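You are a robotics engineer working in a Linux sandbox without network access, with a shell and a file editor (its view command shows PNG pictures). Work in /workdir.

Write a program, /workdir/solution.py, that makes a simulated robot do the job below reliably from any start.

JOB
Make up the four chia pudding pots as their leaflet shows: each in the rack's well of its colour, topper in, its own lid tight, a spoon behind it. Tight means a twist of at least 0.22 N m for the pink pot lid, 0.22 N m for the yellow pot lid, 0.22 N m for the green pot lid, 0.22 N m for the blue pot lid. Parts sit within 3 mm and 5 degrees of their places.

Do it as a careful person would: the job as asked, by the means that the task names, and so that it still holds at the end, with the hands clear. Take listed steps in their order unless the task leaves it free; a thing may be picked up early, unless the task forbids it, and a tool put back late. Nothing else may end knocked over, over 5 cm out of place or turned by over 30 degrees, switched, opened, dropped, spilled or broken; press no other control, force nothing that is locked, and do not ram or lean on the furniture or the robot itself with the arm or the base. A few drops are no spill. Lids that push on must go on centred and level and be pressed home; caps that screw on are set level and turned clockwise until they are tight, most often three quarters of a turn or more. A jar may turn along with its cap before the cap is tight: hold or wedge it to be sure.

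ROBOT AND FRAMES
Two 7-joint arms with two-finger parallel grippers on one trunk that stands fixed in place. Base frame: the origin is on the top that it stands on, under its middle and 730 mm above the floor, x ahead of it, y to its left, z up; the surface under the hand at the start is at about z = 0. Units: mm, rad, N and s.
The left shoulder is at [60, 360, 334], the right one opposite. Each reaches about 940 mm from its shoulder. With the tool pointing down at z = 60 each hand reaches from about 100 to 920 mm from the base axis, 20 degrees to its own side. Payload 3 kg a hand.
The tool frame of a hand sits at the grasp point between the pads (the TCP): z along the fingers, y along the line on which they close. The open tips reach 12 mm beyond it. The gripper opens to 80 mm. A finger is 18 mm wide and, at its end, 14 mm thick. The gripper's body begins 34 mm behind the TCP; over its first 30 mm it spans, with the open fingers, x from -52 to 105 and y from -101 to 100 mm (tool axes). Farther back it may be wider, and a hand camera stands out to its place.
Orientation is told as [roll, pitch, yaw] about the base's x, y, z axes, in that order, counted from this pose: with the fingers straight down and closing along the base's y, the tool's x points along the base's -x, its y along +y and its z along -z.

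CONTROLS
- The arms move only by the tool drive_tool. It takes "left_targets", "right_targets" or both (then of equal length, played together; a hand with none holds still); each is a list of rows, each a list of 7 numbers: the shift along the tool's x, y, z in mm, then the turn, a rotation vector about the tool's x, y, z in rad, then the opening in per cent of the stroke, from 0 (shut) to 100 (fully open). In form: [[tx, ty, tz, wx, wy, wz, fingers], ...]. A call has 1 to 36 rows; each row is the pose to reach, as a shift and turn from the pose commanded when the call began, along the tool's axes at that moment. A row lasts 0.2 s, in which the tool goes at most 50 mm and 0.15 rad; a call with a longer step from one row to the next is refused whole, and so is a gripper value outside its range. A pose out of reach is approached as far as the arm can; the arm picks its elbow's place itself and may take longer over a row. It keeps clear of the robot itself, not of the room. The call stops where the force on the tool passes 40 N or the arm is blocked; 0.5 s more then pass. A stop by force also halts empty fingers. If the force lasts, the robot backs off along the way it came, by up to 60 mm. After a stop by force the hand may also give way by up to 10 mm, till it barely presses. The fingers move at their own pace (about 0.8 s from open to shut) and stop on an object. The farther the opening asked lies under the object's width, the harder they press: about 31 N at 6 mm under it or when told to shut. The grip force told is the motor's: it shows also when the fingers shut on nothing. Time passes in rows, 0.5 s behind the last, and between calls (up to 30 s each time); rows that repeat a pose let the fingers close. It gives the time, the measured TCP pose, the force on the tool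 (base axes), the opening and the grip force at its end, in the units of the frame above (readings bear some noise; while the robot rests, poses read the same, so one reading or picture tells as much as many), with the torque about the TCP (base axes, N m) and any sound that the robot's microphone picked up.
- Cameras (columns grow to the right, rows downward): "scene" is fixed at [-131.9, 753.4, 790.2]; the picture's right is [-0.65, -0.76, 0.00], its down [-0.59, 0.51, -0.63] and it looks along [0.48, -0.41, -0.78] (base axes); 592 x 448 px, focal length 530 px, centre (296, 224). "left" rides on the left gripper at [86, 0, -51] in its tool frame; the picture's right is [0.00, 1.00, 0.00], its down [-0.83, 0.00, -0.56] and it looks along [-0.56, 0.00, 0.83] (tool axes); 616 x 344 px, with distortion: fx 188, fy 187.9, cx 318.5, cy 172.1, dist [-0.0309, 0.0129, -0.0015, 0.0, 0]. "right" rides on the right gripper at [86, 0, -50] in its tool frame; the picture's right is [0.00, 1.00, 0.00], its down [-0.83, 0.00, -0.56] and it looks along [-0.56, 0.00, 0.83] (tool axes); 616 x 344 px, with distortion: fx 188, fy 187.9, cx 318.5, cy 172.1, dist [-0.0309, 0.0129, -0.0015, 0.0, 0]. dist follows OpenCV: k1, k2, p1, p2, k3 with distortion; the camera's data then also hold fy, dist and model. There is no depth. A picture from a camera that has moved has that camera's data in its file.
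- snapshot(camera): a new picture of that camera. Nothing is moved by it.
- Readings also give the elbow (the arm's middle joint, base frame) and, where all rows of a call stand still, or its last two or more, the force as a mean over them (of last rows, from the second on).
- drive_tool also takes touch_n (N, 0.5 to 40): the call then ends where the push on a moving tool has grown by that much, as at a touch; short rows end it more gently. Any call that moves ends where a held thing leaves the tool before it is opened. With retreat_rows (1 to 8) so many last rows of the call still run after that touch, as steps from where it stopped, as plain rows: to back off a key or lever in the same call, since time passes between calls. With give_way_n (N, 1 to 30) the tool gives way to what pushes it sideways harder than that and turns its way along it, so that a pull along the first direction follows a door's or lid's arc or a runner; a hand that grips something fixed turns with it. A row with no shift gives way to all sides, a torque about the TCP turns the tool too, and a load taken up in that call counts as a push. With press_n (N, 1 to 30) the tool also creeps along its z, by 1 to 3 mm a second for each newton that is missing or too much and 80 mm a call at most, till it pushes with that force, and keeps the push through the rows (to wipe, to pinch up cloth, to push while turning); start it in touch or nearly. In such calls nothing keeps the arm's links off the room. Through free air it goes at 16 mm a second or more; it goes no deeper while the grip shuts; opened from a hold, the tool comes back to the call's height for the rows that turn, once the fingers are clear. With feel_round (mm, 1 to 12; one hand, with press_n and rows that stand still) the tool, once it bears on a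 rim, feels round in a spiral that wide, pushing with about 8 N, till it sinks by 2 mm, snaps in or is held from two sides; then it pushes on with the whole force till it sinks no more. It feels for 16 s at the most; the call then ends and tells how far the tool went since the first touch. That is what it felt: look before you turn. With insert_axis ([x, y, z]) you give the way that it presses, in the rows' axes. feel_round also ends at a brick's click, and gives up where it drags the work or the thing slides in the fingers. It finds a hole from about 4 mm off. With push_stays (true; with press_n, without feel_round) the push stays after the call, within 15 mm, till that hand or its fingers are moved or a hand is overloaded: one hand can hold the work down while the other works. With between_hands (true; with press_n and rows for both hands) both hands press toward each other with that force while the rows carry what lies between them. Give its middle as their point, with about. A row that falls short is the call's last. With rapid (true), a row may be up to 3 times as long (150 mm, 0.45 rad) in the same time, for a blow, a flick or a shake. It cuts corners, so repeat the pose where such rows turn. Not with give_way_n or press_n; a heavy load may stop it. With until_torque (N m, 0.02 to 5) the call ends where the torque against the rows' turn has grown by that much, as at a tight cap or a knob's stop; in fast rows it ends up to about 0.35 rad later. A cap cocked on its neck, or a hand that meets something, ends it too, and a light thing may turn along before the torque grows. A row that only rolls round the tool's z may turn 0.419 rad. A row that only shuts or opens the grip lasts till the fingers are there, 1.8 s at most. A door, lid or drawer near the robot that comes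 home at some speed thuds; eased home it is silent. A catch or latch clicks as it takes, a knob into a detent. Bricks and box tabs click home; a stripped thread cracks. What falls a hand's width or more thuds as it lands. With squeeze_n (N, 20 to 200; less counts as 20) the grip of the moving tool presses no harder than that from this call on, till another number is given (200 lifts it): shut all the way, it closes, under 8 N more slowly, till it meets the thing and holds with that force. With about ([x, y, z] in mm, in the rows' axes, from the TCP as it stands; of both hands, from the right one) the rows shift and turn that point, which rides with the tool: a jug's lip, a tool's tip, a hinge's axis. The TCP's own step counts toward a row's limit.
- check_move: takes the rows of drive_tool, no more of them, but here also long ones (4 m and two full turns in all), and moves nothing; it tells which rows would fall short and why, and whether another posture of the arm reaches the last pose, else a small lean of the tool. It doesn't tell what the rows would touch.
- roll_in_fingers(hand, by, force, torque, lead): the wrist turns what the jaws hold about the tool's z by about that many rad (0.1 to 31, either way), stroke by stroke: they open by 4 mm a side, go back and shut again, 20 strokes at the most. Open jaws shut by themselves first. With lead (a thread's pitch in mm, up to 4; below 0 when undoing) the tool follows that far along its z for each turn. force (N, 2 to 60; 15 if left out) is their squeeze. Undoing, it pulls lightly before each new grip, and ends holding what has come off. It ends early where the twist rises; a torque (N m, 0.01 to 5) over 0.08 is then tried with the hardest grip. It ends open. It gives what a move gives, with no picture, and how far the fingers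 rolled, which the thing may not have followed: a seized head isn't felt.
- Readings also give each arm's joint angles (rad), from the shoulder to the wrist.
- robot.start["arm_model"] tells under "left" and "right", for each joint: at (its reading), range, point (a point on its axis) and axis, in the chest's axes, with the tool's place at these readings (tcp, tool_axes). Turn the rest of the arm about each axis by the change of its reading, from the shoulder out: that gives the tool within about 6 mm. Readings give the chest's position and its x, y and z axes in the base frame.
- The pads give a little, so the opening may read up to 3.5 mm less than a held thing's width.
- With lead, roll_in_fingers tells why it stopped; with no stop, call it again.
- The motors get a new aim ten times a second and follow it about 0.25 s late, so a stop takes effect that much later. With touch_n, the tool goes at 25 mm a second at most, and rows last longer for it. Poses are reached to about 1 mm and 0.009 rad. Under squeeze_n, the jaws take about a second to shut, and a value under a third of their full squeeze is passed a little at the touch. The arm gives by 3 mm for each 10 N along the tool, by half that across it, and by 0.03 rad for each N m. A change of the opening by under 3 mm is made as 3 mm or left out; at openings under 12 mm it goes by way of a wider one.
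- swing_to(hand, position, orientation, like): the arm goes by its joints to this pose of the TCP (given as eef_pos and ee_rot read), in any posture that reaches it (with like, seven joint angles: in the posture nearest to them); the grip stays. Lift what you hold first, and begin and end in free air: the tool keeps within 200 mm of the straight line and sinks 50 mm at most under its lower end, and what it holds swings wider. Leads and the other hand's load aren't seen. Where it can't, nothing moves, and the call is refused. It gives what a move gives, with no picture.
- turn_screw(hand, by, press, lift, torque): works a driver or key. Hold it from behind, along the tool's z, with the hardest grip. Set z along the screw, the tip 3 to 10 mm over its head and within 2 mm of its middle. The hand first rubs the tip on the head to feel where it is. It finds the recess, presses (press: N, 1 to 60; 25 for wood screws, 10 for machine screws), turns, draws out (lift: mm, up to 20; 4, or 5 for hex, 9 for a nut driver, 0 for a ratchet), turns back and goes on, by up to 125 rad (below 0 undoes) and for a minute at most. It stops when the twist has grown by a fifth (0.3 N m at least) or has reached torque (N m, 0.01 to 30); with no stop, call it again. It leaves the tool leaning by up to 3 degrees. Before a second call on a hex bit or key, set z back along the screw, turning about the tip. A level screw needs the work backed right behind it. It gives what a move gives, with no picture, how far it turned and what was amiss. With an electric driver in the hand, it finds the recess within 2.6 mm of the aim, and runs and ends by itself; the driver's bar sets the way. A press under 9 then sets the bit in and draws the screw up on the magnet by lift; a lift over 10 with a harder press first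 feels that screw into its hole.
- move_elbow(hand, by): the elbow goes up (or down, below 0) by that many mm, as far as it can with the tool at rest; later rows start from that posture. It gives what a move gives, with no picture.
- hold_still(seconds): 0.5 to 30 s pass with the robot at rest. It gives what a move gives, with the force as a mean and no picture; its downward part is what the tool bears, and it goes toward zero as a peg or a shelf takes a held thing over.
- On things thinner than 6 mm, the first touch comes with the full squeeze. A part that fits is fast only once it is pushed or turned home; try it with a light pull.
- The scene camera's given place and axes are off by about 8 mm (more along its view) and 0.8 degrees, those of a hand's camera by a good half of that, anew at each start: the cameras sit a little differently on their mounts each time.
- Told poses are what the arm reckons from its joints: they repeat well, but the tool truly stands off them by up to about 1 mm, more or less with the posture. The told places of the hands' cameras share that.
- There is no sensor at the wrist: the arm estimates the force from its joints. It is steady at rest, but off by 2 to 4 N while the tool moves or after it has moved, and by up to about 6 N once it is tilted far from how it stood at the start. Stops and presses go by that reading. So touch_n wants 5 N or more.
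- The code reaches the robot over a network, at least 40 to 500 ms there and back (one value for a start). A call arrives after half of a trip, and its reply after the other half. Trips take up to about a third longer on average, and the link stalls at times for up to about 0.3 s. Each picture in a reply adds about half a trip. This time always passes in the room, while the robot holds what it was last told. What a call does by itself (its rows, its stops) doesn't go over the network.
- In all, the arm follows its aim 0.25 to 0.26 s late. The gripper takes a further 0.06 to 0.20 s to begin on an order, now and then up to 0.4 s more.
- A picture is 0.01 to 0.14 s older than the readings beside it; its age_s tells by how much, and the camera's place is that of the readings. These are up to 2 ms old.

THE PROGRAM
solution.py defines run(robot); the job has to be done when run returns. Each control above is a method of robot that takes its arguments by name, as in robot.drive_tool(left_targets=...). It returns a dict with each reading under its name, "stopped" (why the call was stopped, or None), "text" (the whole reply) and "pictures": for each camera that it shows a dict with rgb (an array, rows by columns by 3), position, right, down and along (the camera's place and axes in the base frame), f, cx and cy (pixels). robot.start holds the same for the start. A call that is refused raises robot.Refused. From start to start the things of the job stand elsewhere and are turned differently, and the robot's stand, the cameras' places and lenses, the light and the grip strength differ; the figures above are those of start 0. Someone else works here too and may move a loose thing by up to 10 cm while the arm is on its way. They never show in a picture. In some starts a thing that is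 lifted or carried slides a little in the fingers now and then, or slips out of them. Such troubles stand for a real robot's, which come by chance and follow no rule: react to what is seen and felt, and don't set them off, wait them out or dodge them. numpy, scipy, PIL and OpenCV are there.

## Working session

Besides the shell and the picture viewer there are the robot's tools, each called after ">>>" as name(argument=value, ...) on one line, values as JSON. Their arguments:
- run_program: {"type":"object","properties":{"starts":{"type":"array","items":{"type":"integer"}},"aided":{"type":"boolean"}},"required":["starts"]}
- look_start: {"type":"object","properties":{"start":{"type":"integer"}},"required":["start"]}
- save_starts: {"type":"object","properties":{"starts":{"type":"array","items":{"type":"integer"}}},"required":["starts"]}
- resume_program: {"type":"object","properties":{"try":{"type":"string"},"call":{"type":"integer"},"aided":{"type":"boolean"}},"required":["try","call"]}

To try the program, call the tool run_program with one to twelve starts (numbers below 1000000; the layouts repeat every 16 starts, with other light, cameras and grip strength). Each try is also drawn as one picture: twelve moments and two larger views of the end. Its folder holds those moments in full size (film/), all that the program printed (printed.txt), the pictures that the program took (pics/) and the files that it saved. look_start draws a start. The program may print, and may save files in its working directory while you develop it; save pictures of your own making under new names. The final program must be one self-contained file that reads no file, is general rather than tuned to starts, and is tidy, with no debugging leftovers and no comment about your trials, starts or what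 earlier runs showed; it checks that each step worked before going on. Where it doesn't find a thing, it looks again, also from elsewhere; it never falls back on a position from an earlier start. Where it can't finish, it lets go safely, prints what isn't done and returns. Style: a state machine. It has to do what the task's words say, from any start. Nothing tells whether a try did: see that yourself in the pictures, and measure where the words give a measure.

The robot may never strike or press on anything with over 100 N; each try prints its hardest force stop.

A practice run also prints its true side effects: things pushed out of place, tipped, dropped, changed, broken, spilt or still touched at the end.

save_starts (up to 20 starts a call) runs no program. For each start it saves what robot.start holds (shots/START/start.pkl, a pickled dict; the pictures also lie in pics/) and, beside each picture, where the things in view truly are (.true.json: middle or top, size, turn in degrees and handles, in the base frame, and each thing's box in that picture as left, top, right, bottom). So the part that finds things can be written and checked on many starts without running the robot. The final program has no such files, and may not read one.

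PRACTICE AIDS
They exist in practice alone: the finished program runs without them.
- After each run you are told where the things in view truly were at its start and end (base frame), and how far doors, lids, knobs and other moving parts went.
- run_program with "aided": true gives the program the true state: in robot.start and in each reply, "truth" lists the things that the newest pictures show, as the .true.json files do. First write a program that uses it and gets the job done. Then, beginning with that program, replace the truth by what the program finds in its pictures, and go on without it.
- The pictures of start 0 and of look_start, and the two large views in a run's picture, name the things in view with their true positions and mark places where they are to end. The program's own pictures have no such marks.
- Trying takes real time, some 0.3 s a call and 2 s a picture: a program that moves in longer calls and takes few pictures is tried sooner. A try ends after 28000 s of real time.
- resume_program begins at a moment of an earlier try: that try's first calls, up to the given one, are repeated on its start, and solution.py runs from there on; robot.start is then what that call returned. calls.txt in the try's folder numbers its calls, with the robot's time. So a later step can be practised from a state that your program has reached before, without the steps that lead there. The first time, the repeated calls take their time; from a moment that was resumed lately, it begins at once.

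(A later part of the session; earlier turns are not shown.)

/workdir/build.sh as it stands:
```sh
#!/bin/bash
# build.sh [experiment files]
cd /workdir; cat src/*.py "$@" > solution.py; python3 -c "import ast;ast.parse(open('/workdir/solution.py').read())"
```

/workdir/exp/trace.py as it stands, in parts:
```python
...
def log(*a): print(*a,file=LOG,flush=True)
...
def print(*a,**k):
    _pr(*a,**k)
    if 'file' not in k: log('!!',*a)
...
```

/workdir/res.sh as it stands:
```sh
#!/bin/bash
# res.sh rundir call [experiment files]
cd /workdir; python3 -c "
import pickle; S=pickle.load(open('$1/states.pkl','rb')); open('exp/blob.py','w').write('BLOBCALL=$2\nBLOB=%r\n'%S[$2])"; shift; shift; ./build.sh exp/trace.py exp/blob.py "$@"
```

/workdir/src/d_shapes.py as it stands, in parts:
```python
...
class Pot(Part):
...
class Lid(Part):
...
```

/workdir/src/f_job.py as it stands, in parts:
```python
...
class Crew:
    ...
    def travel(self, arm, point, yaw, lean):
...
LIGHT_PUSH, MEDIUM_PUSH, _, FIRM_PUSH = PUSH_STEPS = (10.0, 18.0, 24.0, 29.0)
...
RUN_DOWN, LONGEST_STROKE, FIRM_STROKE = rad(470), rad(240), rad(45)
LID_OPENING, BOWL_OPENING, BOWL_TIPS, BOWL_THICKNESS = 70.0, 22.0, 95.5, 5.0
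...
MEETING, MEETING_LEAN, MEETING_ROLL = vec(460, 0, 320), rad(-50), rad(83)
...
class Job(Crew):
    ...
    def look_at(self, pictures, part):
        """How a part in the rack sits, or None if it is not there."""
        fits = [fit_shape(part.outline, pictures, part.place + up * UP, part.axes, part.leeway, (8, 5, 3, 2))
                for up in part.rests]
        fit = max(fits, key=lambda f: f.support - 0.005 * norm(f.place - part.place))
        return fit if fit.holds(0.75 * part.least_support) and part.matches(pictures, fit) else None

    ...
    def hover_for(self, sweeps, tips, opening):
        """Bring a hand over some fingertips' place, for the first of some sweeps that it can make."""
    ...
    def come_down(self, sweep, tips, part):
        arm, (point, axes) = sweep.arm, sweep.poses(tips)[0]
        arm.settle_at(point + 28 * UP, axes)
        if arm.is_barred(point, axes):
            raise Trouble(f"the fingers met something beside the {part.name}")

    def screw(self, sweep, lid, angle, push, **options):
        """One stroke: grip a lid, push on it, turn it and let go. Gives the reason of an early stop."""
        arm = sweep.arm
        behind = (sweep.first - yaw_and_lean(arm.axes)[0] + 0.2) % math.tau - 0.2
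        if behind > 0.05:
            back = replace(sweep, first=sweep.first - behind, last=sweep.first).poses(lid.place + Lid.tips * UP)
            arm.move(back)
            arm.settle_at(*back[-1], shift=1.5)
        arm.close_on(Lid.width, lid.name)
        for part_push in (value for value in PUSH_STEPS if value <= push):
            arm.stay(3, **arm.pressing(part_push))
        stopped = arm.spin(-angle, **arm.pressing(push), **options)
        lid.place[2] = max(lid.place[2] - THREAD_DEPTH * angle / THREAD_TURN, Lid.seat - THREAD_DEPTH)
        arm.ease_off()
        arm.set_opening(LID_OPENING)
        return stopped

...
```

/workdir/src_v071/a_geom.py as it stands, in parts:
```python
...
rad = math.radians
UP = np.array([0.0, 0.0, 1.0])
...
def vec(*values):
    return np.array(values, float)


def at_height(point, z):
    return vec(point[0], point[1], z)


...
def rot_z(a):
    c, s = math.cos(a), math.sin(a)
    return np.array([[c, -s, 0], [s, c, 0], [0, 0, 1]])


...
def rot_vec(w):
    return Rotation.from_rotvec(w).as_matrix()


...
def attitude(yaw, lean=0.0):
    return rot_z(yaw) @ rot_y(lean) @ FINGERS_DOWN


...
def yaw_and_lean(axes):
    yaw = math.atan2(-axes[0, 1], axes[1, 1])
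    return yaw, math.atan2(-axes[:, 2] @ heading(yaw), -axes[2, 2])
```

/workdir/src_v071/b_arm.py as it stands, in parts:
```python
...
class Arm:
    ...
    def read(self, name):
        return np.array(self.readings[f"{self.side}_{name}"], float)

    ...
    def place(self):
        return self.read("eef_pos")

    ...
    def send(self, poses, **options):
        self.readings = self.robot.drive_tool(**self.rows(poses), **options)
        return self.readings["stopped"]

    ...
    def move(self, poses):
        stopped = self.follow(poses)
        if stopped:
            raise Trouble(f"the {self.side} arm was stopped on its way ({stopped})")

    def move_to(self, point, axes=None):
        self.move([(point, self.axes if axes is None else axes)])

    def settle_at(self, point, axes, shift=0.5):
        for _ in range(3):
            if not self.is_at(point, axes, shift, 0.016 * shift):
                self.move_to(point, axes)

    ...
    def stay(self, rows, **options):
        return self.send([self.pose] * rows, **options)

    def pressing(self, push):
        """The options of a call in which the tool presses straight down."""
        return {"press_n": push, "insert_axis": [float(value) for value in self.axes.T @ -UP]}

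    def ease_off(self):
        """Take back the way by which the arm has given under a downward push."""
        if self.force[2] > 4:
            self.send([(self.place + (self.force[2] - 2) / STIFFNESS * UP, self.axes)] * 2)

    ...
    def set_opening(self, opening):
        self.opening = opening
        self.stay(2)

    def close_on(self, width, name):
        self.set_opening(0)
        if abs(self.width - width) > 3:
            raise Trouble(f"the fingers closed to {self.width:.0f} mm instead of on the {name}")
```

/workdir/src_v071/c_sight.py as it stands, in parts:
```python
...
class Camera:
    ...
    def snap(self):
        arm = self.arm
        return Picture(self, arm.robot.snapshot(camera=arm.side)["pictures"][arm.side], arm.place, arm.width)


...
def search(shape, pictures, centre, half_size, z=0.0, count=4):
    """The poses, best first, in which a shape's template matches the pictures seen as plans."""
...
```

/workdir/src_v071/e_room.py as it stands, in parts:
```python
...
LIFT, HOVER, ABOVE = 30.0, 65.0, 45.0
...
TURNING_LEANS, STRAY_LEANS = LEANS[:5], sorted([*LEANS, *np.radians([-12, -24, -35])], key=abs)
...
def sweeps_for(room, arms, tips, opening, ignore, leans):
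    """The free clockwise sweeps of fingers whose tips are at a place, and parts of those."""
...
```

>>> resume_program(try="071_start1081", call=648)

```text
start 1081: the program ran to its end; ended at 1646 s after 98 calls; force stops 0; side effects: none; picture: runs/074_start1081/film.png
truly, at the start (base frame, mm): white pot rack middle [323.0, 350.0, 20.0], turned -90.0 degrees; pink pudding pot middle [393.0, 56.0, 39.0], turned -93.0 degrees; bamboo spoon middle [467.0, 411.0, 20.0], turned 90.0 degrees; yellow pudding pot middle [473.0, 572.0, 39.0], turned -122.0 degrees; granola topper middle [161.0, 510.0, 13.0], turned -113.0 degrees; bamboo spoon middle [467.0, 365.0, 20.0], turned 90.0 degrees; green pudding pot middle [327.0, 662.0, 39.0], turned -92.0 degrees; strawberry topper middle [321.0, 572.0, 13.0], turned -73.0 degrees; bamboo spoon middle [467.0, 319.0, 20.0], turned 90.0 degrees; blue pudding pot middle [492.0, 148.0, 39.0], turned -75.0 degrees; granola topper middle [332.0, 136.0, 13.0], turned -86.0 degrees; bamboo spoon middle [467.0, 273.0, 20.0], turned 90.0 degrees; pink pot lid middle [176.0, 628.0, 14.0], turned 97.0 degrees; yellow pot lid middle [184.0, 216.0, 14.0], turned -72.0 degrees; green pot lid middle [555.0, 43.0, 14.0], turned -69.0 degrees; blue pot lid middle [481.0, 669.0, 14.0], turned -71.0 degrees
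truly, at the end (base frame, mm): white pot rack middle [326.0, 353.0, 20.0], turned -90.0 degrees; pink pudding pot middle [312.0, 482.0, 45.0], turned -93.0 degrees; strawberry topper middle [311.0, 309.0, 84.0], turned 162.0 degrees; bamboo spoon middle [367.0, 396.0, 66.0], turned 90.0 degrees; yellow pudding pot middle [311.0, 396.0, 45.0], turned 68.0 degrees; granola topper middle [310.0, 225.0, 84.0], turned 82.0 degrees; bamboo spoon middle [367.0, 482.0, 66.0], turned 90.0 degrees; green pudding pot middle [311.0, 310.0, 45.0], turned 104.0 degrees; strawberry topper middle [313.0, 482.0, 84.0], turned 142.0 degrees; bamboo spoon middle [366.0, 309.0, 66.0], turned 89.0 degrees; blue pudding pot middle [310.0, 224.0, 45.0], turned 18.0 degrees; granola topper middle [312.0, 396.0, 84.0], turned -95.0 degrees; bamboo spoon middle [365.0, 223.0, 66.0], turned 90.0 degrees; pink pot lid middle [312.0, 482.0, 86.0], turned -142.0 degrees; yellow pot lid middle [311.0, 396.0, 86.0], turned 131.0 degrees; green pot lid middle [311.0, 310.0, 86.0], turned -148.0 degrees
All four pots are made up.
```

```bash
cd /workdir; sed -n '/== tighten pink/,/^STATE/p' runs/071_start1084/log.txt | cut -c1-175; grep -h "until_torque" runs/071_start*/log.txt | awk '{for(i=1;i<=NF;i++) if($i=="Mz") printf "%s ", $(i+1)}'; echo; grep -c "until_torque" runs/071_start*/log.txt | cut -d: -f2 | xargs
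```

```text
== tighten pink lid tight
#248 l11 t435 [322.4 179.8 140. ] [68.   0.3] F [1.3 0.3 0. ] Mz 0.09 w70.0
#249 move_elbow t436 [0.241, -0.295, 0.445, 2.974, 0.3, 0.454, 1.585] [31.9, 330.0, 657.9] None
   hover_for left lean 0 68 -> -227
#250 pic 41
   fit pink lid [322.4 180.4  77.8] d [0.2 0.1 0.8] tilt 0.1 sup 0.81 n 120
   look_at [322.4 180.4  77.8] tilt 0.1 sup 0.81
#251 l2 t437 [322.3 179.8 123.2] [68.   0.3] F [ 0.2 -0.3  0. ] Mz -0.04 w70.0
#252 l2 t438 [322.7 180.5 123.2] [67.5 -0.3] F [-0.6  0.8 -1.2] Mz -0.01 w70.0
#253 l2 t439 [322.1 180.8 122.8] [68.  -0.3] F [ 1.5  0.  -1.4] Mz 0.01 w70.0
#254 l8 t441 [321.9 180.2  94.7] [68.   0.1] F [ 1.3 -0.4 -0.7] Mz 0.17 w70.0 touch_n=7.0
#255 l2 t443 [322.  180.4  94.8] [68.   0.3] F [-0.9 -1.1  0.2] Mz 0.14 w58.1
#256 l3 t444 [322.3 180.   94.7] [68.   0.2] F [-4.   0.7 10.2] Mz 0.17 w58.1 press_n=10.0
#257 l32 t452 [322.9 180.1  91.9] [-166.8    0.1] F [0.9 0.5 8.5] Mz -0.03 w58.1 press_n=10.0
#258 l2 t452 [322.4 180.3  92.1] [-166.9    0.4] F [2.7 0.8 4. ] Mz -0.04 w58.1
#259 l2 t454 [322.  180.3  91. ] [-166.9    0.4] F [ 2.8 -0.5  0. ] Mz 0.05 w70.0
#260 l34 t461 [322.6 180.8  92.4] [67.8 -0.2] F [ 0.6 -0.7 -1.8] Mz -0.10 w70.0
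#261 l2 t463 [322.6 180.8  92.9] [67.9 -0.2] F [ 1.3  0.7 -0.2] Mz -0.13 w58.8
#262 l3 t464 [322.8 180.4  92.8] [67.8 -0.3] F [-3.3  2.9 11.2] Mz -0.10 w58.8 press_n=10.0
#263 l32 t471 [322.  180.2  90.3] [-167.2   -0.3] F [-2.8  1.2  9.4] Mz 0.11 w58.8 press_n=10.0
#264 l2 t472 [321.9 180.4  90.4] [-167.2   -0.3] F [ 1.6 -0.3 -0.2] Mz 0.01 w58.8
#265 l2 t473 [321.9 180.4  90.4] [-167.2   -0.3] F [ 1.9  0.1 -0.1] Mz -0.01 w69.7
#266 l34 t480 [322.6 180.7  89.6] [68.  -0.1] F [0.7 0.4 0.3] Mz 0.03 w69.7
#267 l2 t482 [322.6 180.6  89.5] [67.9 -0. ] F [0.6 0.4 1.2] Mz 0.03 w57.8
#268 l3 t483 [323.1 180.3  89.4] [67.9 -0. ] F [-0.7  1.9  6.5] Mz 0.13 w57.8 press_n=10.0
#269 l3 t484 [323.1 180.   89.2] [68.  -0.2] F [-5.8  2.8 19.9] Mz 0.14 w57.8 press_n=18.0
#270 l3 t486 [323.2 179.6  89.2] [68.  -0.2] F [-7.1  6.2 27.8] Mz 0.05 w57.8 press_n=24.0
#271 l3 t487 [323.4 179.7  89.1] [68. -0.] F [-5.4  6.2 29.8] Mz 0.11 w57.8 press_n=29.0
#272 l7 t489 [324.3 180.   89.5] [23.7 -0.1] F [-3.6  4.9 28.2] Mz 0.31 w57.8 press_n=29.0
#273 l2 t490 [322.4 180.4  91.2] [23.  -0.1] F [ 2.3 -0.3 -3.2] Mz 0.05 w57.8
#274 l2 t491 [322.4 180.4  92.2] [23.  -0.1] F [ 1.  -0.4 -1.2] Mz 0.05 w69.7
#275 l10 t494 [322.7 180.8  89.8] [68.1  0.1] F [1.3 0.4 0.1] Mz -0.01 w69.7
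#276 l2 t495 [322.6 180.7  89.8] [68.   0.2] F [ 1.8 -0.4  0.5] Mz 0.01 w57.8
#277 l3 t497 [323.3 179.9  89.5] [68.   0.2] F [-0.1  1.2 12. ] Mz -0.08 w57.8 press_n=10.0
#278 l3 t498 [323.5 179.6  89.5] [68.   0.1] F [-2.   4.4 18.1] Mz -0.12 w57.8 press_n=18.0
#279 l3 t499 [323.8 179.4  89.5] [68.  0.] F [-6.5  5.3 27.8] Mz -0.16 w57.8 press_n=24.0
#280 l3 t500 [324.2 179.7  89.6] [67.9  0.1] F [-7.7  5.5 29.3] Mz -0.21 w57.8 press_n=29.0
#281 l7 t501 [324.5 179.7  89.8] [61.9  0.2] F [ 1.8 -0.2 -0.7] Mz -0.02 w57.8 press_n=29.0 until_torque=0.26 STOP stopped in row 2 (left hand): the torque grew by the amount 
#282 l2 t503 [324.6 179.8  89.7] [61.9  0.2] F [ 0.3 -0.1  0. ] Mz -0.03 w69.7
#283 l3 t504 [324.8 179.9 134.5] [61.9  0.2] F [ 1.9 -0.4 -0.4] Mz -0.07 w69.7
#284 pic 42
   fit pink lid [324.6 179.3  72.6] d [ 2.2 -1.1  0.6] tilt 0.2 sup 0.80 n 119
   look_at [324.6 179.3  72.6] tilt 0.2 sup 0.80
STATE 284
0.23 0.12 0.04 -0.02 0.01 -0.10 -0.01 0.04 -0.20 0.02 -0.09 -0.11 0.35 0.10 0.06 0.00 -0.17 0.10 0.14 0.13 0.12 0.14 -0.08 0.17 0.09 0.23 -0.02 0.01 0.00 0.11 -0.04 0.01 0.11 -0.05 0.08 -0.09 0.17 -0.05 0.04 -0.11 0.09 0.02 -0.11 0.23 0.24 0.19 0.23 0.04 0.05 -0.19 0.06 -0.39 
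4 4 4 6 4 4 4 4 5 4 4 5
```

```bash
cd /workdir; python3 - <<'EOF'
import re,glob,numpy as np
for f in sorted(glob.glob('runs/071_start*/log.txt')):
    L=[l for l in open(f) if l.startswith('#') and 'Mz' in l]
    out=[]
    for a,b,c in zip(L,L[1:],L[2:]):
        if 'press_n=29' in a and 'press_n=29' in b and 'until' not in b and re.match(r'#\d+ [lr][4-9] ',b):
            g=lambda l:float(re.search(r'Mz (-?[\d.]+)',l).group(1)); Fz=float(re.search(r'F \[([^\]]*)\]',b).group(1).split()[2])
            out.append('%.2f(%.2f,%.2f F%.0f%s)'%(g(b),g(a),g(c),Fz,' STOP' if 'STOP' in b else ''))
    print(f[14:18],' '.join(out))
EOF
```

```text
1078 0.21(0.09,0.04 F30) 0.27(0.21,0.05 F25) 0.22(0.04,-0.04 F29) 0.44(-0.08,0.18 F29)
1079 0.20(-0.07,-0.02 F30) 0.31(-0.02,-0.08 F34) 0.22(-0.12,-0.11 F28) 0.30(-0.08,0.14 F30)
1080 0.09(-0.09,-0.01 F26) 0.18(-0.15,-0.20 F29) 0.12(-0.18,-0.23 F29) 0.13(-0.14,-0.15 F33)
1081 0.08(0.21,-0.10 F26) 0.26(-0.06,-0.06 F27) 0.25(0.28,-0.17 F31) 0.33(0.03,0.13 F28)
1082 0.52(0.03,0.10 F28) 0.49(0.03,0.14 F26) 0.49(0.26,-0.02 F32) 0.34(0.05,0.05 F28)
1083 0.26(-0.18,-0.03 F24) 0.30(0.01,0.09 F27) 0.24(0.08,0.01 F27) 0.26(0.02,0.23 F28)
1084 0.31(0.11,0.05 F28) 0.33(0.09,-0.01 F30) 0.26(0.13,0.02 F31) 0.37(0.09,0.18 F31)
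1085 0.18(-0.03,0.03 F26) 0.31(-0.03,-0.04 F28) 0.41(0.09,0.11 F28) 0.28(-0.05,-0.14 F29)
1087 0.38(0.06,0.02 F29) 0.30(0.01,0.07 F26) 0.34(-0.07,-0.07 F28) 0.26(0.06,0.12 F28)
1088 0.55(-0.06,0.02 F27) 0.29(-0.11,-0.02 F30) 0.12(0.01,0.01 F28) 0.31(0.09,0.06 F21)
1089 0.38(0.23,0.20 F24) 0.19(0.15,-0.11 F18) 0.20(0.24,0.06 F23) 0.24(0.21,0.05 F24)
1090 0.10(0.00,0.01 F26) 0.09(0.01,-0.35 F35) 0.32(0.15,0.09 F31) 0.24(-0.13,0.10 F27)
```

```bash
cd /workdir; grep -l "until_torque\|roll_in_fingers" exp/*.py | xargs ls -la | cut -c25-; python3 - <<'EOF'
import re,glob,numpy as np
C={}
for f in sorted(glob.glob('runs/0[5-7][1-4]_start*/log.txt')):
    T=open(f).read()
    for part in T.split('== tighten')[1:]:
        L=[l for l in part.split('STATE')[0].split('\n') if l.startswith('#') and 'Mz' in l]
        g=lambda l:float(re.search(r'Mz (-?[\d.]+)',l).group(1)); Fz=lambda l:float(re.search(r'F \[([^\]]*)\]',l).group(1).split()[2])
        runs=[i for i,l in enumerate(L) if re.match(r'#\d+ [lr](\d\d|[4-9]) ',l) and 'press_n' in l and 'STOP' not in l]
        light=[i for i in runs if 'press_n=10' in L[i]]; firm=[i for i in runs if 'press_n=29' in L[i] and 'until' not in L[i]]
        back=[i for i,l in enumerate(L) if re.match(r'#\d+ [lr]\d\d ',l) and 'w69' in l or 'w70' in l and re.match(r'#\d+ [lr]\d\d ',l)][1:]
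        if len(light)>1 and firm:
            C.setdefault('first',[]).append((g(L[light[0]]),Fz(L[light[0]]))); C.setdefault('last light',[]).append((g(L[light[-1]]),Fz(L[light[-1]])))
            C.setdefault('firm',[]).append((g(L[firm[0]]),Fz(L[firm[0]]))); C.setdefault('before firm',[]).append((g(L[firm[0]-1]),Fz(L[firm[0]-1])))
            C.setdefault('after firm',[]).append((g(L[firm[0]+2]),Fz(L[firm[0]+2])))
            for i in back: C.setdefault('back',[]).append((g(L[i]),Fz(L[i])))
for k,v in C.items(): v=np.array(v); print(k,len(v),v.mean(0).round(3),v.std(0).round(3))
EOF
```

```text
  974 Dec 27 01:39 exp/e35.py
 1733 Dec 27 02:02 exp/e36.py
first 234 [0.044 9.324] [0.114 1.844]
last light 234 [0.094 9.628] [0.124 1.976]
firm 234 [ 0.251 26.941] [0.133 3.647]
before firm 234 [ 0.036 27.727] [0.123 3.11 ]
after firm 234 [ 0.014 -0.211] [0.126 1.138]
back 957 [ 0.018 -0.07 ] [0.121 1.257]
```

```bash
cd /workdir; cat exp/e35.py; echo ------; cat exp/e36.py; grep -l "TQ\|slip\|TORQ" runs/0[0-4]*/log.txt 2>/dev/null | head; ls -la --time-style=full-iso runs | grep "0[1-4][0-9]_" | awk '{print $7,$9}' | awk '$1>"01:30" && $1<"02:30"' | cut -c1-5,19- | xargs
```

```text
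def experiment(job):
    arm,R=job.arms['left'],job.arms['right']
    arm.readings=R.readings=arm.robot.start
    y0,lean=yaw_and_lean(arm.axes); point=arm.place
    def stroke(P,tau,step=.1):
        if P:
            arm.set_opening(0); arm.stay(6,press_n=P,insert_axis=arm.downward())
        m0=arm.read('moment')[2]
        o=dict(press_n=P,insert_axis=arm.downward()) if P else {}
        st=arm.send([(arm.place,attitude(y0-step*k,lean)) for k in range(1,int(1.2/step)+1)],until_torque=tau,**o)
        log('RES P',P,'tau',tau,'step',step,'turned %.1f'%math.degrees(wrap(y0-yaw_and_lean(arm.axes)[0])),'M %.2f -> %.2f'%(m0,arm.read('moment')[2]),(st or '')[:110])
        if P: arm.ease_off(max(P-8,0)); arm.set_opening(70.4)
        arm.move([(point,attitude(y0,lean))])
    for tau in (.1,.15,.2,.3): stroke(0,tau)
    for tau in (.25,.35,.45,.55,.7): stroke(30,tau)
    for tau in (.25,.35,.45,.55): stroke(30,tau,.04)
    for tau in (.15,.25,.35): stroke(10,tau)
------

def experiment(job):
    job.step=next(s for s in job.steps if s.text=='pink lid tight')
    room, inside = job.room, job.room.rack.contents['pink']
    lid, opening = inside[-1], Lid.width + 12
    for a in job.arms.values(): a.readings=a.robot.start
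    sweeps = sweeps_for(room, [job.arms['left']], lid.place + (Lid.tips - 2) * UP, opening, inside, LEANS[:5])
    sweeps.sort(key=lambda s: 4 * s.lean - min(s.span, math.pi))
    sweep = job.hover_for(sweeps, lid.place + Lid.tips * UP, opening)
    arm=sweep.arm
    def tr():
        T=arm.robot.snapshot(camera=arm.side)['truth']
        g=lambda n:next(t for t in T if t['name']==n)
        return g('pink pot lid')['yaw'],g('pink pudding pot')['yaw'],g('pink pot lid')['centre'][2]
    log('RES',tr())
    job.close_on(sweep, lid.place + Lid.tips * UP, lid, Lid.width)
    total=0
    for push,tau,ang in [(10,.1,60),(30,.3,60),(30,.3,60),(30,.2,60),(30,.15,60),(20,.2,60),(10,.1,120),(10,.1,60),(30,.3,60),(30,.3,60),(30,.3,60)]:
        arm.set_opening(0); z0=arm.place[2]
        arm.stay(4, **arm.pressing(push)); z1=arm.place[2]
        turned, tight = arm.spin(-rad(ang), until_torque=tau, **arm.pressing(push)); total-=turned; z2=arm.place[2]
        arm.ease_off(); arm.set_opening(opening)
        lid.place[2] = max(lid.place[2] + THREAD_DEPTH * turned / THREAD_TURN, Lid.seat - THREAD_DEPTH)
        log('RES push',push,'tau',tau,'turned %.0f total %.0f'%(math.degrees(turned),math.degrees(total)),bool(tight),'z %.1f %.1f %.1f'%(z0,z1,z2),tr())
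        point = lid.place + (Lid.tips + tip_drop(sweep.lean)) * UP
        arm.move(Sweep(arm, sweep.lean, sweep.first + turned, sweep.first).poses(point))
        arm.settle_at(point,attitude(sweep.first,sweep.lean))
01:34 026_start1001 01:37 027_start1001 01:39 028_start1001 01:41 029_start1001 01:44 030_start1001 01:47 031_start1001 01:47 031_start1002 01:55 032_start1001 01:56 032_start1002 02:07 033_start1002 02:22 034_start1002 02:28 034_start1003
```

```bash
cd /workdir; for d in runs/02[5-9]_* runs/03[0-4]_*; do if grep -q "RES" $d/log.txt 2>/dev/null; then echo $d; grep RES $d/log.txt | cut -c1-150; fi; done
```

```text
runs/029_start1001
RES P 0 tau 0.1 step 0.1 turned 63.1 M 0.00 -> -0.06 
RES P 0 tau 0.15 step 0.1 turned 63.1 M -0.16 -> -0.06 
RES P 0 tau 0.2 step 0.1 turned 63.3 M -0.05 -> -0.02 
RES P 0 tau 0.3 step 0.1 turned 63.5 M -0.06 -> -0.07 
RES P 30 tau 0.25 step 0.1 turned 21.5 M -0.09 -> -0.12 stopped in row 5 (left hand): the torque grew by the amount asked; the commanded pose is now t
RES P 30 tau 0.35 step 0.1 turned 12.8 M -0.03 -> -0.04 stopped in row 3 (left hand): the torque grew by the amount asked; the commanded pose is now t
RES P 30 tau 0.45 step 0.1 turned 62.5 M -0.08 -> 0.27 
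RES P 30 tau 0.55 step 0.1 turned 62.2 M -0.15 -> 0.29 
RES P 30 tau 0.7 step 0.1 turned 62.3 M -0.01 -> 0.13 
RES P 30 tau 0.25 step 0.04 turned 2.7 M -0.03 -> 0.10 stopped in row 3 (left hand): the torque grew by the amount asked; the commanded pose is now th
RES P 30 tau 0.35 step 0.04 turned 4.1 M -0.01 -> 0.01 stopped in row 3 (left hand): the torque grew by the amount asked; the commanded pose is now th
RES P 30 tau 0.45 step 0.04 turned 68.2 M -0.03 -> 0.21 
RES P 30 tau 0.55 step 0.04 turned 68.0 M 0.05 -> 0.21 
RES P 10 tau 0.15 step 0.1 turned 57.5 M -0.14 -> -0.04 stopped in row 11 (left hand): the torque grew by the amount asked; the commanded pose is now 
RES P 10 tau 0.25 step 0.1 turned 63.0 M -0.02 -> 0.02 
RES P 10 tau 0.35 step 0.1 turned 62.6 M -0.15 -> 0.09 
runs/033_start1002
RES (-152.0, 5.0, 91.0)
RES push 10 tau 0.1 turned -60 total 60 False z 97.4 97.4 96.8 (148.0, 4.0, 91.0)
RES push 30 tau 0.3 turned -60 total 120 False z 96.3 93.8 91.4 (89.0, 4.0, 90.0)
RES push 30 tau 0.3 turned -60 total 180 False z 96.2 95.5 94.5 (29.0, 3.0, 89.0)
RES push 30 tau 0.2 turned -13 total 193 True z 95.1 94.5 94.4 (16.0, 8.0, 89.0)
RES push 30 tau 0.15 turned -60 total 253 False z 95.2 93.9 91.7 (-46.0, 9.0, 88.0)
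RES push 20 tau 0.2 turned -60 total 313 False z 94.5 94.4 93.3 (-105.0, 7.0, 88.0)
RES push 10 tau 0.1 turned -19 total 332 True z 93.6 93.5 93.4 (-124.0, 8.0, 88.0)
RES push 10 tau 0.1 turned -60 total 391 False z 93.2 93.1 92.2 (176.0, 8.0, 87.0)
RES push 30 tau 0.3 turned -60 total 451 False z 92.9 91.3 90.6 (116.0, 8.0, 86.0)
RES push 30 tau 0.3 turned -13 total 464 True z 92.3 91.3 91.2 (103.0, -3.0, 86.0)
RES push 30 tau 0.3 turned -29 total 493 True z 91.8 90.7 87.8 (76.0, -30.0, 86.0)
```

```bash
cd /workdir; grep -n "STATE\|== tighten" runs/071_start1084/log.txt | sed -n 8,22p | xargs; cat > exp/e53.py <<'EOF'
def experiment(job):
    job.step=next(s for s in job.steps if s.text=='pink lid tight')
    room, stack = job.room, job.room.rack.stacks['pink']; lid=stack[-1]
    sweeps = sweeps_for(room, job.arms.values(), lid.place + (Lid.tips - 2) * UP, LID_OPENING, stack, TURNING_LEANS)
    sweeps.sort(key=lambda s: 0.1 * s.cost + 4 * s.lean + 0.5 * (s.arm in job.parked) - min(s.span, math.pi))
    sweep = job.hover_for(sweeps, lid.place + Lid.tips * UP, LID_OPENING); arm=sweep.arm
    def tr():
        T=arm.robot.r.snapshot(camera=arm.side)['truth']; T=T if isinstance(T,list) else T['things']
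        g=lambda n:next(t for t in T if t['name']==n)
        l,p=g('pink pot lid'),g('pink pudding pot')
        return int((l['yaw']-p['yaw'])%360),int(p['yaw']),p['tilt'],[int(v) for v in p['centre'][:2]]
    fit = job.look_at([arm.camera.snap()], lid); lid.place = at_height(fit.place, lid.place[2])
    log('RES start',tr())
    job.come_down(sweep, lid.place + Lid.tips * UP, lid)
    for _ in range(2): job.screw(sweep, lid, RUN_DOWN / 2, LIGHT_PUSH)
    log('RES down',tr())
    for push,taus in ((10,(.1,.14,.18,.22,.26)),(18,(.18,.22,.26,.3,.34)),(29,(.26,.3,.34,.38,.42,.46,.5))):
        for tau in taus:
            st=job.screw(sweep,lid,rad(37.3),push,until_torque=tau)
            log('RES push',push,'tau',tau,str(st)[:50],tr())
    arm.move_to(arm.place + ABOVE * UP)
EOF
./res.sh runs/071_start1084 246 exp/e53.py
```

```text
314:STATE 200 366:STATE 226 399:STATE 246 400:== tighten pink lid tight 443:STATE 284 478:STATE 306 479:== tighten yellow lid tight 522:STATE 344 558:STATE 366 559:== tighten green lid tight 604:STATE 406 640:STATE 429 641:== tighten blue lid tight 682:STATE 465 721:STATE 485
```

>>> resume_program(try="071_start1084", call=246, aided=true)

```text
start 1084: the program ran to its end; ended at 657 s after 156 calls; force stops 1, the hardest at 42 N; side effects: none; picture: runs/075_start1084/film.png
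truly, at the start (base frame, mm): white pot rack middle [336.0, 51.0, 20.0], turned -90.0 degrees; pink pudding pot middle [381.0, -257.0, 39.0], turned -86.0 degrees; strawberry topper middle [133.0, -224.0, 13.0], turned -61.0 degrees; bamboo spoon middle [471.0, 119.0, 20.0], turned 90.0 degrees; yellow pudding pot middle [483.0, 253.0, 39.0], turned -95.0 degrees; granola topper middle [184.0, 194.0, 13.0], turned -105.0 degrees; bamboo spoon middle [471.0, 73.0, 20.0], turned 90.0 degrees; green pudding pot middle [347.0, 352.0, 39.0], turned -102.0 degrees; strawberry topper middle [329.0, 271.0, 13.0], turned -79.0 degrees; bamboo spoon middle [471.0, 27.0, 20.0], turned 90.0 degrees; blue pudding pot middle [462.0, -135.0, 39.0], turned -97.0 degrees; granola topper middle [319.0, -165.0, 13.0], turned -95.0 degrees; bamboo spoon middle [471.0, -19.0, 20.0], turned 90.0 degrees; pink pot lid middle [193.0, 352.0, 14.0], turned -54.0 degrees; yellow pot lid middle [206.0, -96.0, 14.0], turned 174.0 degrees; green pot lid middle [504.0, -256.0, 14.0], turned -96.0 degrees
truly, at the end (base frame, mm): white pot rack middle [337.0, 50.0, 20.0], turned -91.0 degrees; pink pudding pot middle [324.0, 179.0, 45.0], turned -75.0 degrees; strawberry topper middle [322.0, 7.0, 84.0], turned -82.0 degrees; bamboo spoon middle [471.0, 119.0, 20.0], turned 90.0 degrees; yellow pudding pot middle [323.0, 94.0, 45.0], turned -45.0 degrees; granola topper middle [321.0, -79.0, 84.0], turned -25.0 degrees; bamboo spoon middle [471.0, 73.0, 20.0], turned 90.0 degrees; green pudding pot middle [321.0, 7.0, 45.0], turned 77.0 degrees; strawberry topper middle [324.0, 179.0, 84.0], turned -9.0 degrees; bamboo spoon middle [471.0, 27.0, 20.0], turned 90.0 degrees; blue pudding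 pot middle [320.0, -79.0, 45.0], turned -77.0 degrees; granola topper middle [323.0, 94.0, 84.0], turned -95.0 degrees; bamboo spoon middle [471.0, -19.0, 20.0], turned 90.0 degrees; pink pot lid middle [324.0, 179.0, 86.0], turned -72.0 degrees; yellow pot lid middle [206.0, -96.0, 14.0], turned 174.0 degrees; green pot lid middle [504.0, -256.0, 14.0], turned -96.0 degrees
```

```bash
cd /workdir; grep "RES" runs/075_start1084/log.txt | cut -c1-140
```

```text
RES start (102, -116, 0, [322, 181])
RES down (7, -131, 0, [322, 179])
RES push 10 tau 0.1 stopped in row 6 (left hand): the torque grew by t (5, -158, 0, [323, 180])
RES push 10 tau 0.14 stopped in row 5 (left hand): the torque grew by t (5, 177, 0, [323, 180])
RES push 10 tau 0.18 None (5, 140, 0, [322, 180])
RES push 10 tau 0.22 stopped in row 3 (left hand): the torque grew by t (5, 134, 0, [323, 180])
RES push 10 tau 0.26 None (5, 97, 0, [322, 180])
RES push 18 tau 0.18 stopped in row 3 (left hand): the torque grew by t (4, 89, 0, [323, 180])
RES push 18 tau 0.22 stopped in row 2 (left hand): the torque grew by t (4, 86, 0, [324, 180])
RES push 18 tau 0.26 stopped in row 3 (left hand): the torque grew by t (5, 78, 0, [324, 180])
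RES push 18 tau 0.3 stopped in row 3 (left hand): the torque grew by t (4, 70, 0, [324, 179])
RES push 18 tau 0.34 stopped in row 4 (left hand): the torque grew by t (5, 51, 0, [324, 179])
RES push 29 tau 0.26 stopped in row 3 (left hand): the torque grew by t (4, 45, 0, [324, 179])
RES push 29 tau 0.3 stopped in row 3 (left hand): the torque grew by t (4, 40, 0, [325, 179])
RES push 29 tau 0.34 None (4, 3, 0, [322, 180])
RES push 29 tau 0.38 stopped in row 4 (left hand): the torque grew by t (3, -11, 0, [323, 180])
RES push 29 tau 0.42 stopped in row 3 (left hand): the torque grew by t (4, -25, 0, [324, 179])
RES push 29 tau 0.46 None (3, -61, 0, [322, 180])
RES push 29 tau 0.5 stopped in row 4 (left hand): the force on the too (3, -75, 0, [324, 179])
```

```bash
cd /workdir; cat > exp/e54.py <<'EOF'
def experiment(job):
    job.step=next(s for s in job.steps if s.text=='pink lid tight')
    room, stack = job.room, job.room.rack.stacks['pink']; lid=stack[-1]
    sweeps = sweeps_for(room, job.arms.values(), lid.place + (Lid.tips - 2) * UP, LID_OPENING, stack, TURNING_LEANS)
    sweeps.sort(key=lambda s: 0.1 * s.cost + 4 * s.lean + 0.5 * (s.arm in job.parked) - min(s.span, math.pi))
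    sweep = job.hover_for(sweeps, lid.place + Lid.tips * UP, LID_OPENING); arm=sweep.arm
    def tr():
        T=arm.robot.r.snapshot(camera=arm.side)['truth']; T=T if isinstance(T,list) else T['things']
        g=lambda n:next(t for t in T if t['name']==n)
        l,p=g('pink pot lid'),g('pink pudding pot')
        return int((l['yaw']-p['yaw'])%360),int(p['yaw']),p['tilt'],[int(v) for v in p['centre']]
    fit = job.look_at([arm.camera.snap()], lid); lid.place = at_height(fit.place, lid.place[2])
    log('RES start',tr())
    job.come_down(sweep, lid.place + Lid.tips * UP, lid)
    for _ in range(2): job.screw(sweep, lid, RUN_DOWN / 2, LIGHT_PUSH)
    log('RES down',tr())
    for push,tilt in ((24,0),(24,1),(24,2),(24,3),(24,4)):
        for rep in range(4):
            arm.move(sweep.poses(lid.place + Lid.tips * UP)[:1]); arm.settle_at(*sweep.poses(lid.place + Lid.tips * UP)[0],shift=1.5)
            arm.close_on(Lid.width,'lid')
            for p in (10,18,push): arm.stay(3, **arm.pressing(p))
            place,axes=arm.pose; pivot=at_height(place,12); R=rot_vec(rad(tilt)*room.rack.axes[:,0])
            m0=arm.read('moment')
            poses=[(pivot+R@(place-pivot),R@rot_z(-rad(3.1)*k)@axes) for k in range(0,9)]
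            st=arm.send(poses[:1]+poses,until_torque=1.0,**arm.pressing(push))
            m1,F=arm.read('moment'),arm.force; t1=tr()
            arm.ease_off(); arm.set_opening(LID_OPENING); m2=arm.read('moment')
            log('RES',push,tilt,'Mz %.2f %.2f %.2f'%(m0[2],m1[2],m2[2]),'Mxy',(m1-m2)[:2],'F',F,str(st)[28:48],t1,tr()[::3])
    arm.move_to(arm.place + ABOVE * UP)
EOF
./res.sh runs/071_start1084 246 exp/e54.py
```

```text
(no output)
```

>>> resume_program(try="071_start1084", call=246, aided=true)

```text
start 1084: the program ran to its end; ended at 478 s after 23 calls; force stops 0; side effects: none; picture: runs/076_start1084/film.png
truly, at the start (base frame, mm): white pot rack middle [336.0, 51.0, 20.0], turned -90.0 degrees; pink pudding pot middle [381.0, -257.0, 39.0], turned -86.0 degrees; strawberry topper middle [133.0, -224.0, 13.0], turned -61.0 degrees; bamboo spoon middle [471.0, 119.0, 20.0], turned 90.0 degrees; yellow pudding pot middle [483.0, 253.0, 39.0], turned -95.0 degrees; granola topper middle [184.0, 194.0, 13.0], turned -105.0 degrees; bamboo spoon middle [471.0, 73.0, 20.0], turned 90.0 degrees; green pudding pot middle [347.0, 352.0, 39.0], turned -102.0 degrees; strawberry topper middle [329.0, 271.0, 13.0], turned -79.0 degrees; bamboo spoon middle [471.0, 27.0, 20.0], turned 90.0 degrees; blue pudding pot middle [462.0, -135.0, 39.0], turned -97.0 degrees; granola topper middle [319.0, -165.0, 13.0], turned -95.0 degrees; bamboo spoon middle [471.0, -19.0, 20.0], turned 90.0 degrees; pink pot lid middle [193.0, 352.0, 14.0], turned -54.0 degrees; yellow pot lid middle [206.0, -96.0, 14.0], turned 174.0 degrees; green pot lid middle [504.0, -256.0, 14.0], turned -96.0 degrees
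truly, at the end (base frame, mm): white pot rack middle [336.0, 51.0, 20.0], turned -91.0 degrees; pink pudding pot middle [323.0, 181.0, 45.0], turned -129.0 degrees; strawberry topper middle [321.0, 8.0, 84.0], turned -81.0 degrees; bamboo spoon middle [471.0, 119.0, 20.0], turned 90.0 degrees; yellow pudding pot middle [322.0, 95.0, 45.0], turned -45.0 degrees; granola topper middle [320.0, -78.0, 84.0], turned -25.0 degrees; bamboo spoon middle [471.0, 73.0, 20.0], turned 90.0 degrees; green pudding pot middle [320.0, 8.0, 45.0], turned 78.0 degrees; strawberry topper middle [323.0, 180.0, 84.0], turned -62.0 degrees; bamboo spoon middle [471.0, 27.0, 20.0], turned 90.0 degrees; blue pudding pot middle [319.0, -78.0, 45.0], turned -77.0 degrees; granola topper middle [322.0, 95.0, 84.0], turned -95.0 degrees; bamboo spoon middle [471.0, -19.0, 20.0], turned 90.0 degrees; pink pot lid middle [323.0, 181.0, 86.0], turned -123.0 degrees; yellow pot lid middle [206.0, -96.0, 14.0], turned 174.0 degrees; green pot lid middle [504.0, -256.0, 14.0], turned -96.0 degrees
t):
  File "solution.py", line 2342, in run
    try: (globals().get('experiment') or Job.run)(job)
         ~~~~~~~~~~~~~~~~~~~~~~~~~~~~~~~~~~~~~~~~^^^^^
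  File "solution.py", line 2367, in experiment
    arm.move(sweep.poses(lid.place + Lid.tips * UP)[:1]); arm.settle_at(*sweep.poses(lid.place + Lid.tips * UP)[0],shift=1.5)
    ~~~~~~~~^^^^^^^^^^^^^^^^^^^^^^^^^^^^^^^^^^^^^^^^^^^^
  File "solution.py", line 261, in move
    stopped = self.follow(poses)
  File "solution.py", line 254, in follow
    raise Trouble(f"the {self.side} arm cannot go on")
<run_path>.Trouble: the left arm cannot go on
```

```bash
cd /workdir; python3 - <<'EOF'
s=open('exp/e54.py').read()
s=s.replace("arm.move(sweep.poses(lid.place + Lid.tips * UP)[:1]); arm.settle_at(*sweep.poses(lid.place + Lid.tips * UP)[0],shift=1.5)",
"behind = (sweep.first - yaw_and_lean(arm.axes)[0] + 0.2) % math.tau - 0.2\n            back = replace(sweep, first=sweep.first - behind, last=sweep.first).poses(lid.place + Lid.tips * UP)\n            arm.move(back); arm.settle_at(*back[-1], shift=1.5)")
open('exp/e54.py','w').write(s)
EOF
./res.sh runs/071_start1084 246 exp/e54.py
```

```text
(no output)
```

>>> resume_program(try="071_start1084", call=246, aided=true)

```text
start 1084: the program ran to its end; ended at 711 s after 201 calls; force stops 3, the hardest at 46 N; side effects: cp lid0 is still touched; picture: runs/077_start1084/film.png
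truly, at the start (base frame, mm): white pot rack middle [336.0, 51.0, 20.0], turned -90.0 degrees; pink pudding pot middle [381.0, -257.0, 39.0], turned -86.0 degrees; strawberry topper middle [133.0, -224.0, 13.0], turned -61.0 degrees; bamboo spoon middle [471.0, 119.0, 20.0], turned 90.0 degrees; yellow pudding pot middle [483.0, 253.0, 39.0], turned -95.0 degrees; granola topper middle [184.0, 194.0, 13.0], turned -105.0 degrees; bamboo spoon middle [471.0, 73.0, 20.0], turned 90.0 degrees; green pudding pot middle [347.0, 352.0, 39.0], turned -102.0 degrees; strawberry topper middle [329.0, 271.0, 13.0], turned -79.0 degrees; bamboo spoon middle [471.0, 27.0, 20.0], turned 90.0 degrees; blue pudding pot middle [462.0, -135.0, 39.0], turned -97.0 degrees; granola topper middle [319.0, -165.0, 13.0], turned -95.0 degrees; bamboo spoon middle [471.0, -19.0, 20.0], turned 90.0 degrees; pink pot lid middle [193.0, 352.0, 14.0], turned -54.0 degrees; yellow pot lid middle [206.0, -96.0, 14.0], turned 174.0 degrees; green pot lid middle [504.0, -256.0, 14.0], turned -96.0 degrees
truly, at the end (base frame, mm): white pot rack middle [332.0, 26.0, 20.0], turned -87.0 degrees; pink pudding pot middle [310.0, 149.0, 48.0], turned -151.0 degrees; strawberry topper middle [320.0, -19.0, 84.0], turned -78.0 degrees; bamboo spoon middle [471.0, 119.0, 20.0], turned 90.0 degrees; yellow pudding pot middle [315.0, 68.0, 45.0], turned -41.0 degrees; granola topper middle [324.0, -104.0, 84.0], turned -21.0 degrees; bamboo spoon middle [471.0, 73.0, 20.0], turned 90.0 degrees; green pudding pot middle [319.0, -19.0, 45.0], turned 81.0 degrees; strawberry topper middle [309.0, 143.0, 87.0], turned -85.0 degrees; bamboo spoon middle [471.0, 27.0, 20.0], turned 90.0 degrees; blue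 pudding pot middle [323.0, -104.0, 45.0], turned -73.0 degrees; granola topper middle [316.0, 68.0, 84.0], turned -92.0 degrees; bamboo spoon middle [471.0, -19.0, 20.0], turned 90.0 degrees; pink pot lid middle [309.0, 143.0, 89.0], turned -149.0 degrees; yellow pot lid middle [206.0, -96.0, 14.0], turned 174.0 degrees; green pot lid middle [504.0, -256.0, 14.0], turned -96.0 degrees
Traceback (most recent call last):
  File "solution.py", line 2342, in run
    try: (globals().get('experiment') or Job.run)(job)
         ~~~~~~~~~~~~~~~~~~~~~~~~~~~~~~~~~~~~~~~~^^^^^
  File "solution.py", line 2370, in experiment
    arm.close_on(Lid.width,'lid')
    ~~~~~~~~~~~~^^^^^^^^^^^^^^^^^
  File "solution.py", line 322, in close_on
    raise Trouble(f"the fingers closed to {self.width:.0f} mm instead of on the {name}")
<run_path>.Trouble: the fingers closed to 0 mm instead of on the lid
```

```bash
cd /workdir; grep "RES" runs/077_start1084/log.txt | cut -c1-190
```

```text
RES start (102, -116, 0, [322, 181, 45])
RES down (6, -129, 0, [322, 180, 45])
RES 24 0 Mz -0.05 0.34 0.10 Mxy [0.  0.1] F [-3.4  6.8 22.8]  (4, -152, 0, [323, 180, 45]) (4, [322, 180, 45])
RES 24 0 Mz -0.18 0.12 -0.03 Mxy [0.1 0.3] F [-4.9  7.2 26. ]  (4, -176, 0, [324, 180, 45]) (3, [323, 180, 45])
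RES 24 0 Mz -0.07 0.09 0.06 Mxy [-0.   0.3] F [-3.1  3.5 25.4]  (3, 160, 0, [324, 179, 45]) (3, [323, 180, 45])
RES 24 0 Mz 0.11 0.33 0.05 Mxy [0.1 0.2] F [-1.   6.1 23.1]  (3, 136, 0, [324, 179, 45]) (3, [322, 180, 45])
RES 24 1 Mz 0.06 0.20 -0.04 Mxy [-0.3 -0.2] F [-0.2  8.6 17.9]  (3, 111, 0, [324, 179, 45]) (3, [322, 180, 45])
RES 24 1 Mz 0.05 0.24 0.08 Mxy [0.  0.2] F [-3.   3.3 23.2]  (2, 87, 0, [324, 179, 45]) (3, [321, 180, 45])
RES 24 1 Mz -0.01 0.15 0.18 Mxy [-0.2 -0.1] F [-4.   7.3 24.7]  (2, 63, 0, [324, 178, 45]) (3, [322, 179, 45])
RES 24 1 Mz -0.08 0.20 -0.06 Mxy [-0.2 -0.1] F [-1.8  3.4 20.9]  (2, 38, 0, [323, 178, 45]) (2, [321, 179, 45])
RES 24 2 Mz 0.08 0.28 0.01 Mxy [ 0.2 -0.1] F [-1.2  5.3 21.2]  (2, 13, 1, [323, 177, 46]) (3, [321, 179, 45])
RES 24 2 Mz 0.15 0.05 -0.11 Mxy [ 0.1 -0. ] F [ 2.5  7.  17. ]  (2, -11, 2, [323, 177, 46]) (2, [320, 179, 47])
RES 24 2 Mz 0.03 0.26 0.26 Mxy [-0.3 -0.1] F [ 3.2  4.3 13.3]  (2, -35, 1, [323, 176, 45]) (2, [321, 177, 45])
RES 24 2 Mz -0.17 0.07 -0.09 Mxy [-0.1 -0.1] F [-1.2  7.2 25.9]  (1, -59, 1, [323, 175, 45]) (1, [320, 177, 45])
RES 24 3 Mz -0.05 0.09 0.10 Mxy [-0.  -0.2] F [ 1.4  0.8 -0.7] : the force on the t (2, -59, 1, [322, 174, 45]) (2, [321, 175, 45])
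RES 24 3 Mz 0.02 0.08 0.07 Mxy [0.1 0. ] F [ 1.4  1.  -1.7] : the force on the t (2, -59, 1, [325, 170, 46]) (2, [325, 171, 45])
RES 24 3 Mz 0.00 0.24 0.22 Mxy [-0.5 -0.4] F [ 7.3  4.4 16.3]  (1, -81, 1, [322, 170, 45]) (2, [316, 174, 47])
RES 24 3 Mz 0.14 0.02 -0.03 Mxy [-0.5 -0.3] F [ 2.9  2.7 27.7]  (1, -104, 0, [320, 167, 45]) (2, [314, 171, 45])
RES 24 4 Mz 0.01 0.27 0.11 Mxy [-0.4 -0.5] F [ 8.9 -1.1 16.2]  (2, -128, 0, [320, 165, 45]) (2, [314, 167, 45])
RES 24 4 Mz 0.02 0.22 0.07 Mxy [-0.3 -0.2] F [ 3.8  2.  24.1]  (2, -148, 0, [309, 159, 45]) (2, [303, 161, 45])
```

```bash
cd /workdir; cat > exp/e55.py <<'EOF'
def experiment(job):
    job.step=next(s for s in job.steps if s.text=='pink lid tight')
    room, stack = job.room, job.room.rack.stacks['pink']; lid=stack[-1]
    sweeps = sweeps_for(room, job.arms.values(), lid.place + (Lid.tips - 2) * UP, LID_OPENING, stack, TURNING_LEANS)
    sweeps.sort(key=lambda s: 0.1 * s.cost + 4 * s.lean + 0.5 * (s.arm in job.parked) - min(s.span, math.pi))
    sweep = job.hover_for(sweeps, lid.place + Lid.tips * UP, LID_OPENING); arm=sweep.arm; R=job.arms['right']
    def tr(side='left'):
        T=arm.robot.r.snapshot(camera=side)['truth']; T=T if isinstance(T,list) else T['things']
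        g=lambda n:next((t for t in T if t['name']==n),None)
        l,p=g('pink pot lid'),g('pink pudding pot')
        return (int((l['yaw']-p['yaw']+180)%360-180),int(p['yaw']),int(l['yaw'])) if l and p else None
    fit = job.look_at([arm.camera.snap()], lid); lid.place = at_height(fit.place, lid.place[2])
    log('RES start',tr())
    job.come_down(sweep, lid.place + Lid.tips * UP, lid)
    for _ in range(2): job.screw(sweep, lid, rad(219), LIGHT_PUSH)
    log('RES down',tr())
    behind = (sweep.first - yaw_and_lean(arm.axes)[0] + 0.2) % math.tau - 0.2
    back = replace(sweep, first=sweep.first - behind, last=0).poses(lid.place + Lid.tips * UP); arm.move(back)
    arm.close_on(Lid.width,'lid'); rise=arm.place[2]-6
    A=attitude(0,0); arm.move([(arm.place+60*UP,A),(vec(400,100,300),A),(vec(460,0,370),A)])
    point=arm.place-(rise-30)*UP; level=attitude(math.pi/2,-math.pi/2); away=vec(0,-110,0)
    R.readings=arm.readings; R.opening=80
    R.move([(R.place+0*UP,R.axes)]); job.parked.discard(R)
    job.travel(R,point+vec(0,-230,0),math.pi/2,MEETING_LEAN)
    R.move([(point+vec(0,-230,0),level),(point+away,level),(point,level)]); R.settle_at(point,level)
    R.close_on(Pot.width,'pot'); arm.readings=R.readings
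    place,axes=arm.pose; log('RES held',tr('right'))
    def go(a):
        arm.send([(place,rot_z(-rad(a))@axes)]*3)
        log('RES cmd %.0f at %.1f'%(a,-math.degrees(yaw_and_lean(arm.axes)[0])),'L %.2f R %.2f'%(arm.readings['left_moment'][2],arm.readings['right_moment'][2]),tr('right'))
        return abs(arm.readings['right_moment'][2]-R0)
    R0=arm.readings['right_moment'][2]; log('RES R0',R0)
    a=0
    for a in [0,4,8,10]+list(range(12,50,1)):
        if go(a)>0.7: break
    for b in range(a-1,a-22,-1): go(b)
EOF
./res.sh runs/071_start1084 246 exp/e55.py
```

```text
(no output)
```

>>> resume_program(try="071_start1084", call=246, aided=true)

```text
start 1084: the program ran to its end; ended at 558 s after 119 calls; force stops 0; side effects: cp pot0 is still touched; cp lid0 is still touched; picture: runs/078_start1084/film.png
truly, at the start (base frame, mm): white pot rack middle [336.0, 51.0, 20.0], turned -90.0 degrees; pink pudding pot middle [381.0, -257.0, 39.0], turned -86.0 degrees; strawberry topper middle [133.0, -224.0, 13.0], turned -61.0 degrees; bamboo spoon middle [471.0, 119.0, 20.0], turned 90.0 degrees; yellow pudding pot middle [483.0, 253.0, 39.0], turned -95.0 degrees; granola topper middle [184.0, 194.0, 13.0], turned -105.0 degrees; bamboo spoon middle [471.0, 73.0, 20.0], turned 90.0 degrees; green pudding pot middle [347.0, 352.0, 39.0], turned -102.0 degrees; strawberry topper middle [329.0, 271.0, 13.0], turned -79.0 degrees; bamboo spoon middle [471.0, 27.0, 20.0], turned 90.0 degrees; blue pudding pot middle [462.0, -135.0, 39.0], turned -97.0 degrees; granola topper middle [319.0, -165.0, 13.0], turned -95.0 degrees; bamboo spoon middle [471.0, -19.0, 20.0], turned 90.0 degrees; pink pot lid middle [193.0, 352.0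, 14.0], turned -54.0 degrees; yellow pot lid middle [206.0, -96.0, 14.0], turned 174.0 degrees; green pot lid middle [504.0, -256.0, 14.0], turned -96.0 degrees
truly, at the end (base frame, mm): white pot rack middle [336.0, 51.0, 20.0], turned -90.0 degrees; pink pudding pot middle [462.0, 1.0, 324.0], turned -120.0 degrees; strawberry topper middle [321.0, 8.0, 84.0], turned -81.0 degrees; bamboo spoon middle [471.0, 119.0, 20.0], turned 90.0 degrees; yellow pudding pot middle [321.0, 95.0, 45.0], turned -45.0 degrees; granola topper middle [320.0, -78.0, 84.0], turned -25.0 degrees; bamboo spoon middle [471.0, 73.0, 20.0], turned 90.0 degrees; green pudding pot middle [320.0, 8.0, 45.0], turned 78.0 degrees; strawberry topper middle [463.0, 1.0, 363.0], turned -53.0 degrees; bamboo spoon middle [471.0, 27.0, 20.0], turned 90.0 degrees; blue pudding pot middle [319.0, -78.0, 45.0], turned -77.0 degrees; granola topper middle [322.0, 96.0, 84.0], turned -95.0 degrees; bamboo spoon middle [471.0, -19.0, 20.0], turned 90.0 degrees; pink pot lid middle [462.0, 1.0, 365.0], turned -101.0 degrees; yellow pot lid middle [206.0, -96.0, 14.0], turned 174.0 degrees; green pot lid middle [504.0, -256.0, 14.0], turned -96.0 degrees
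```

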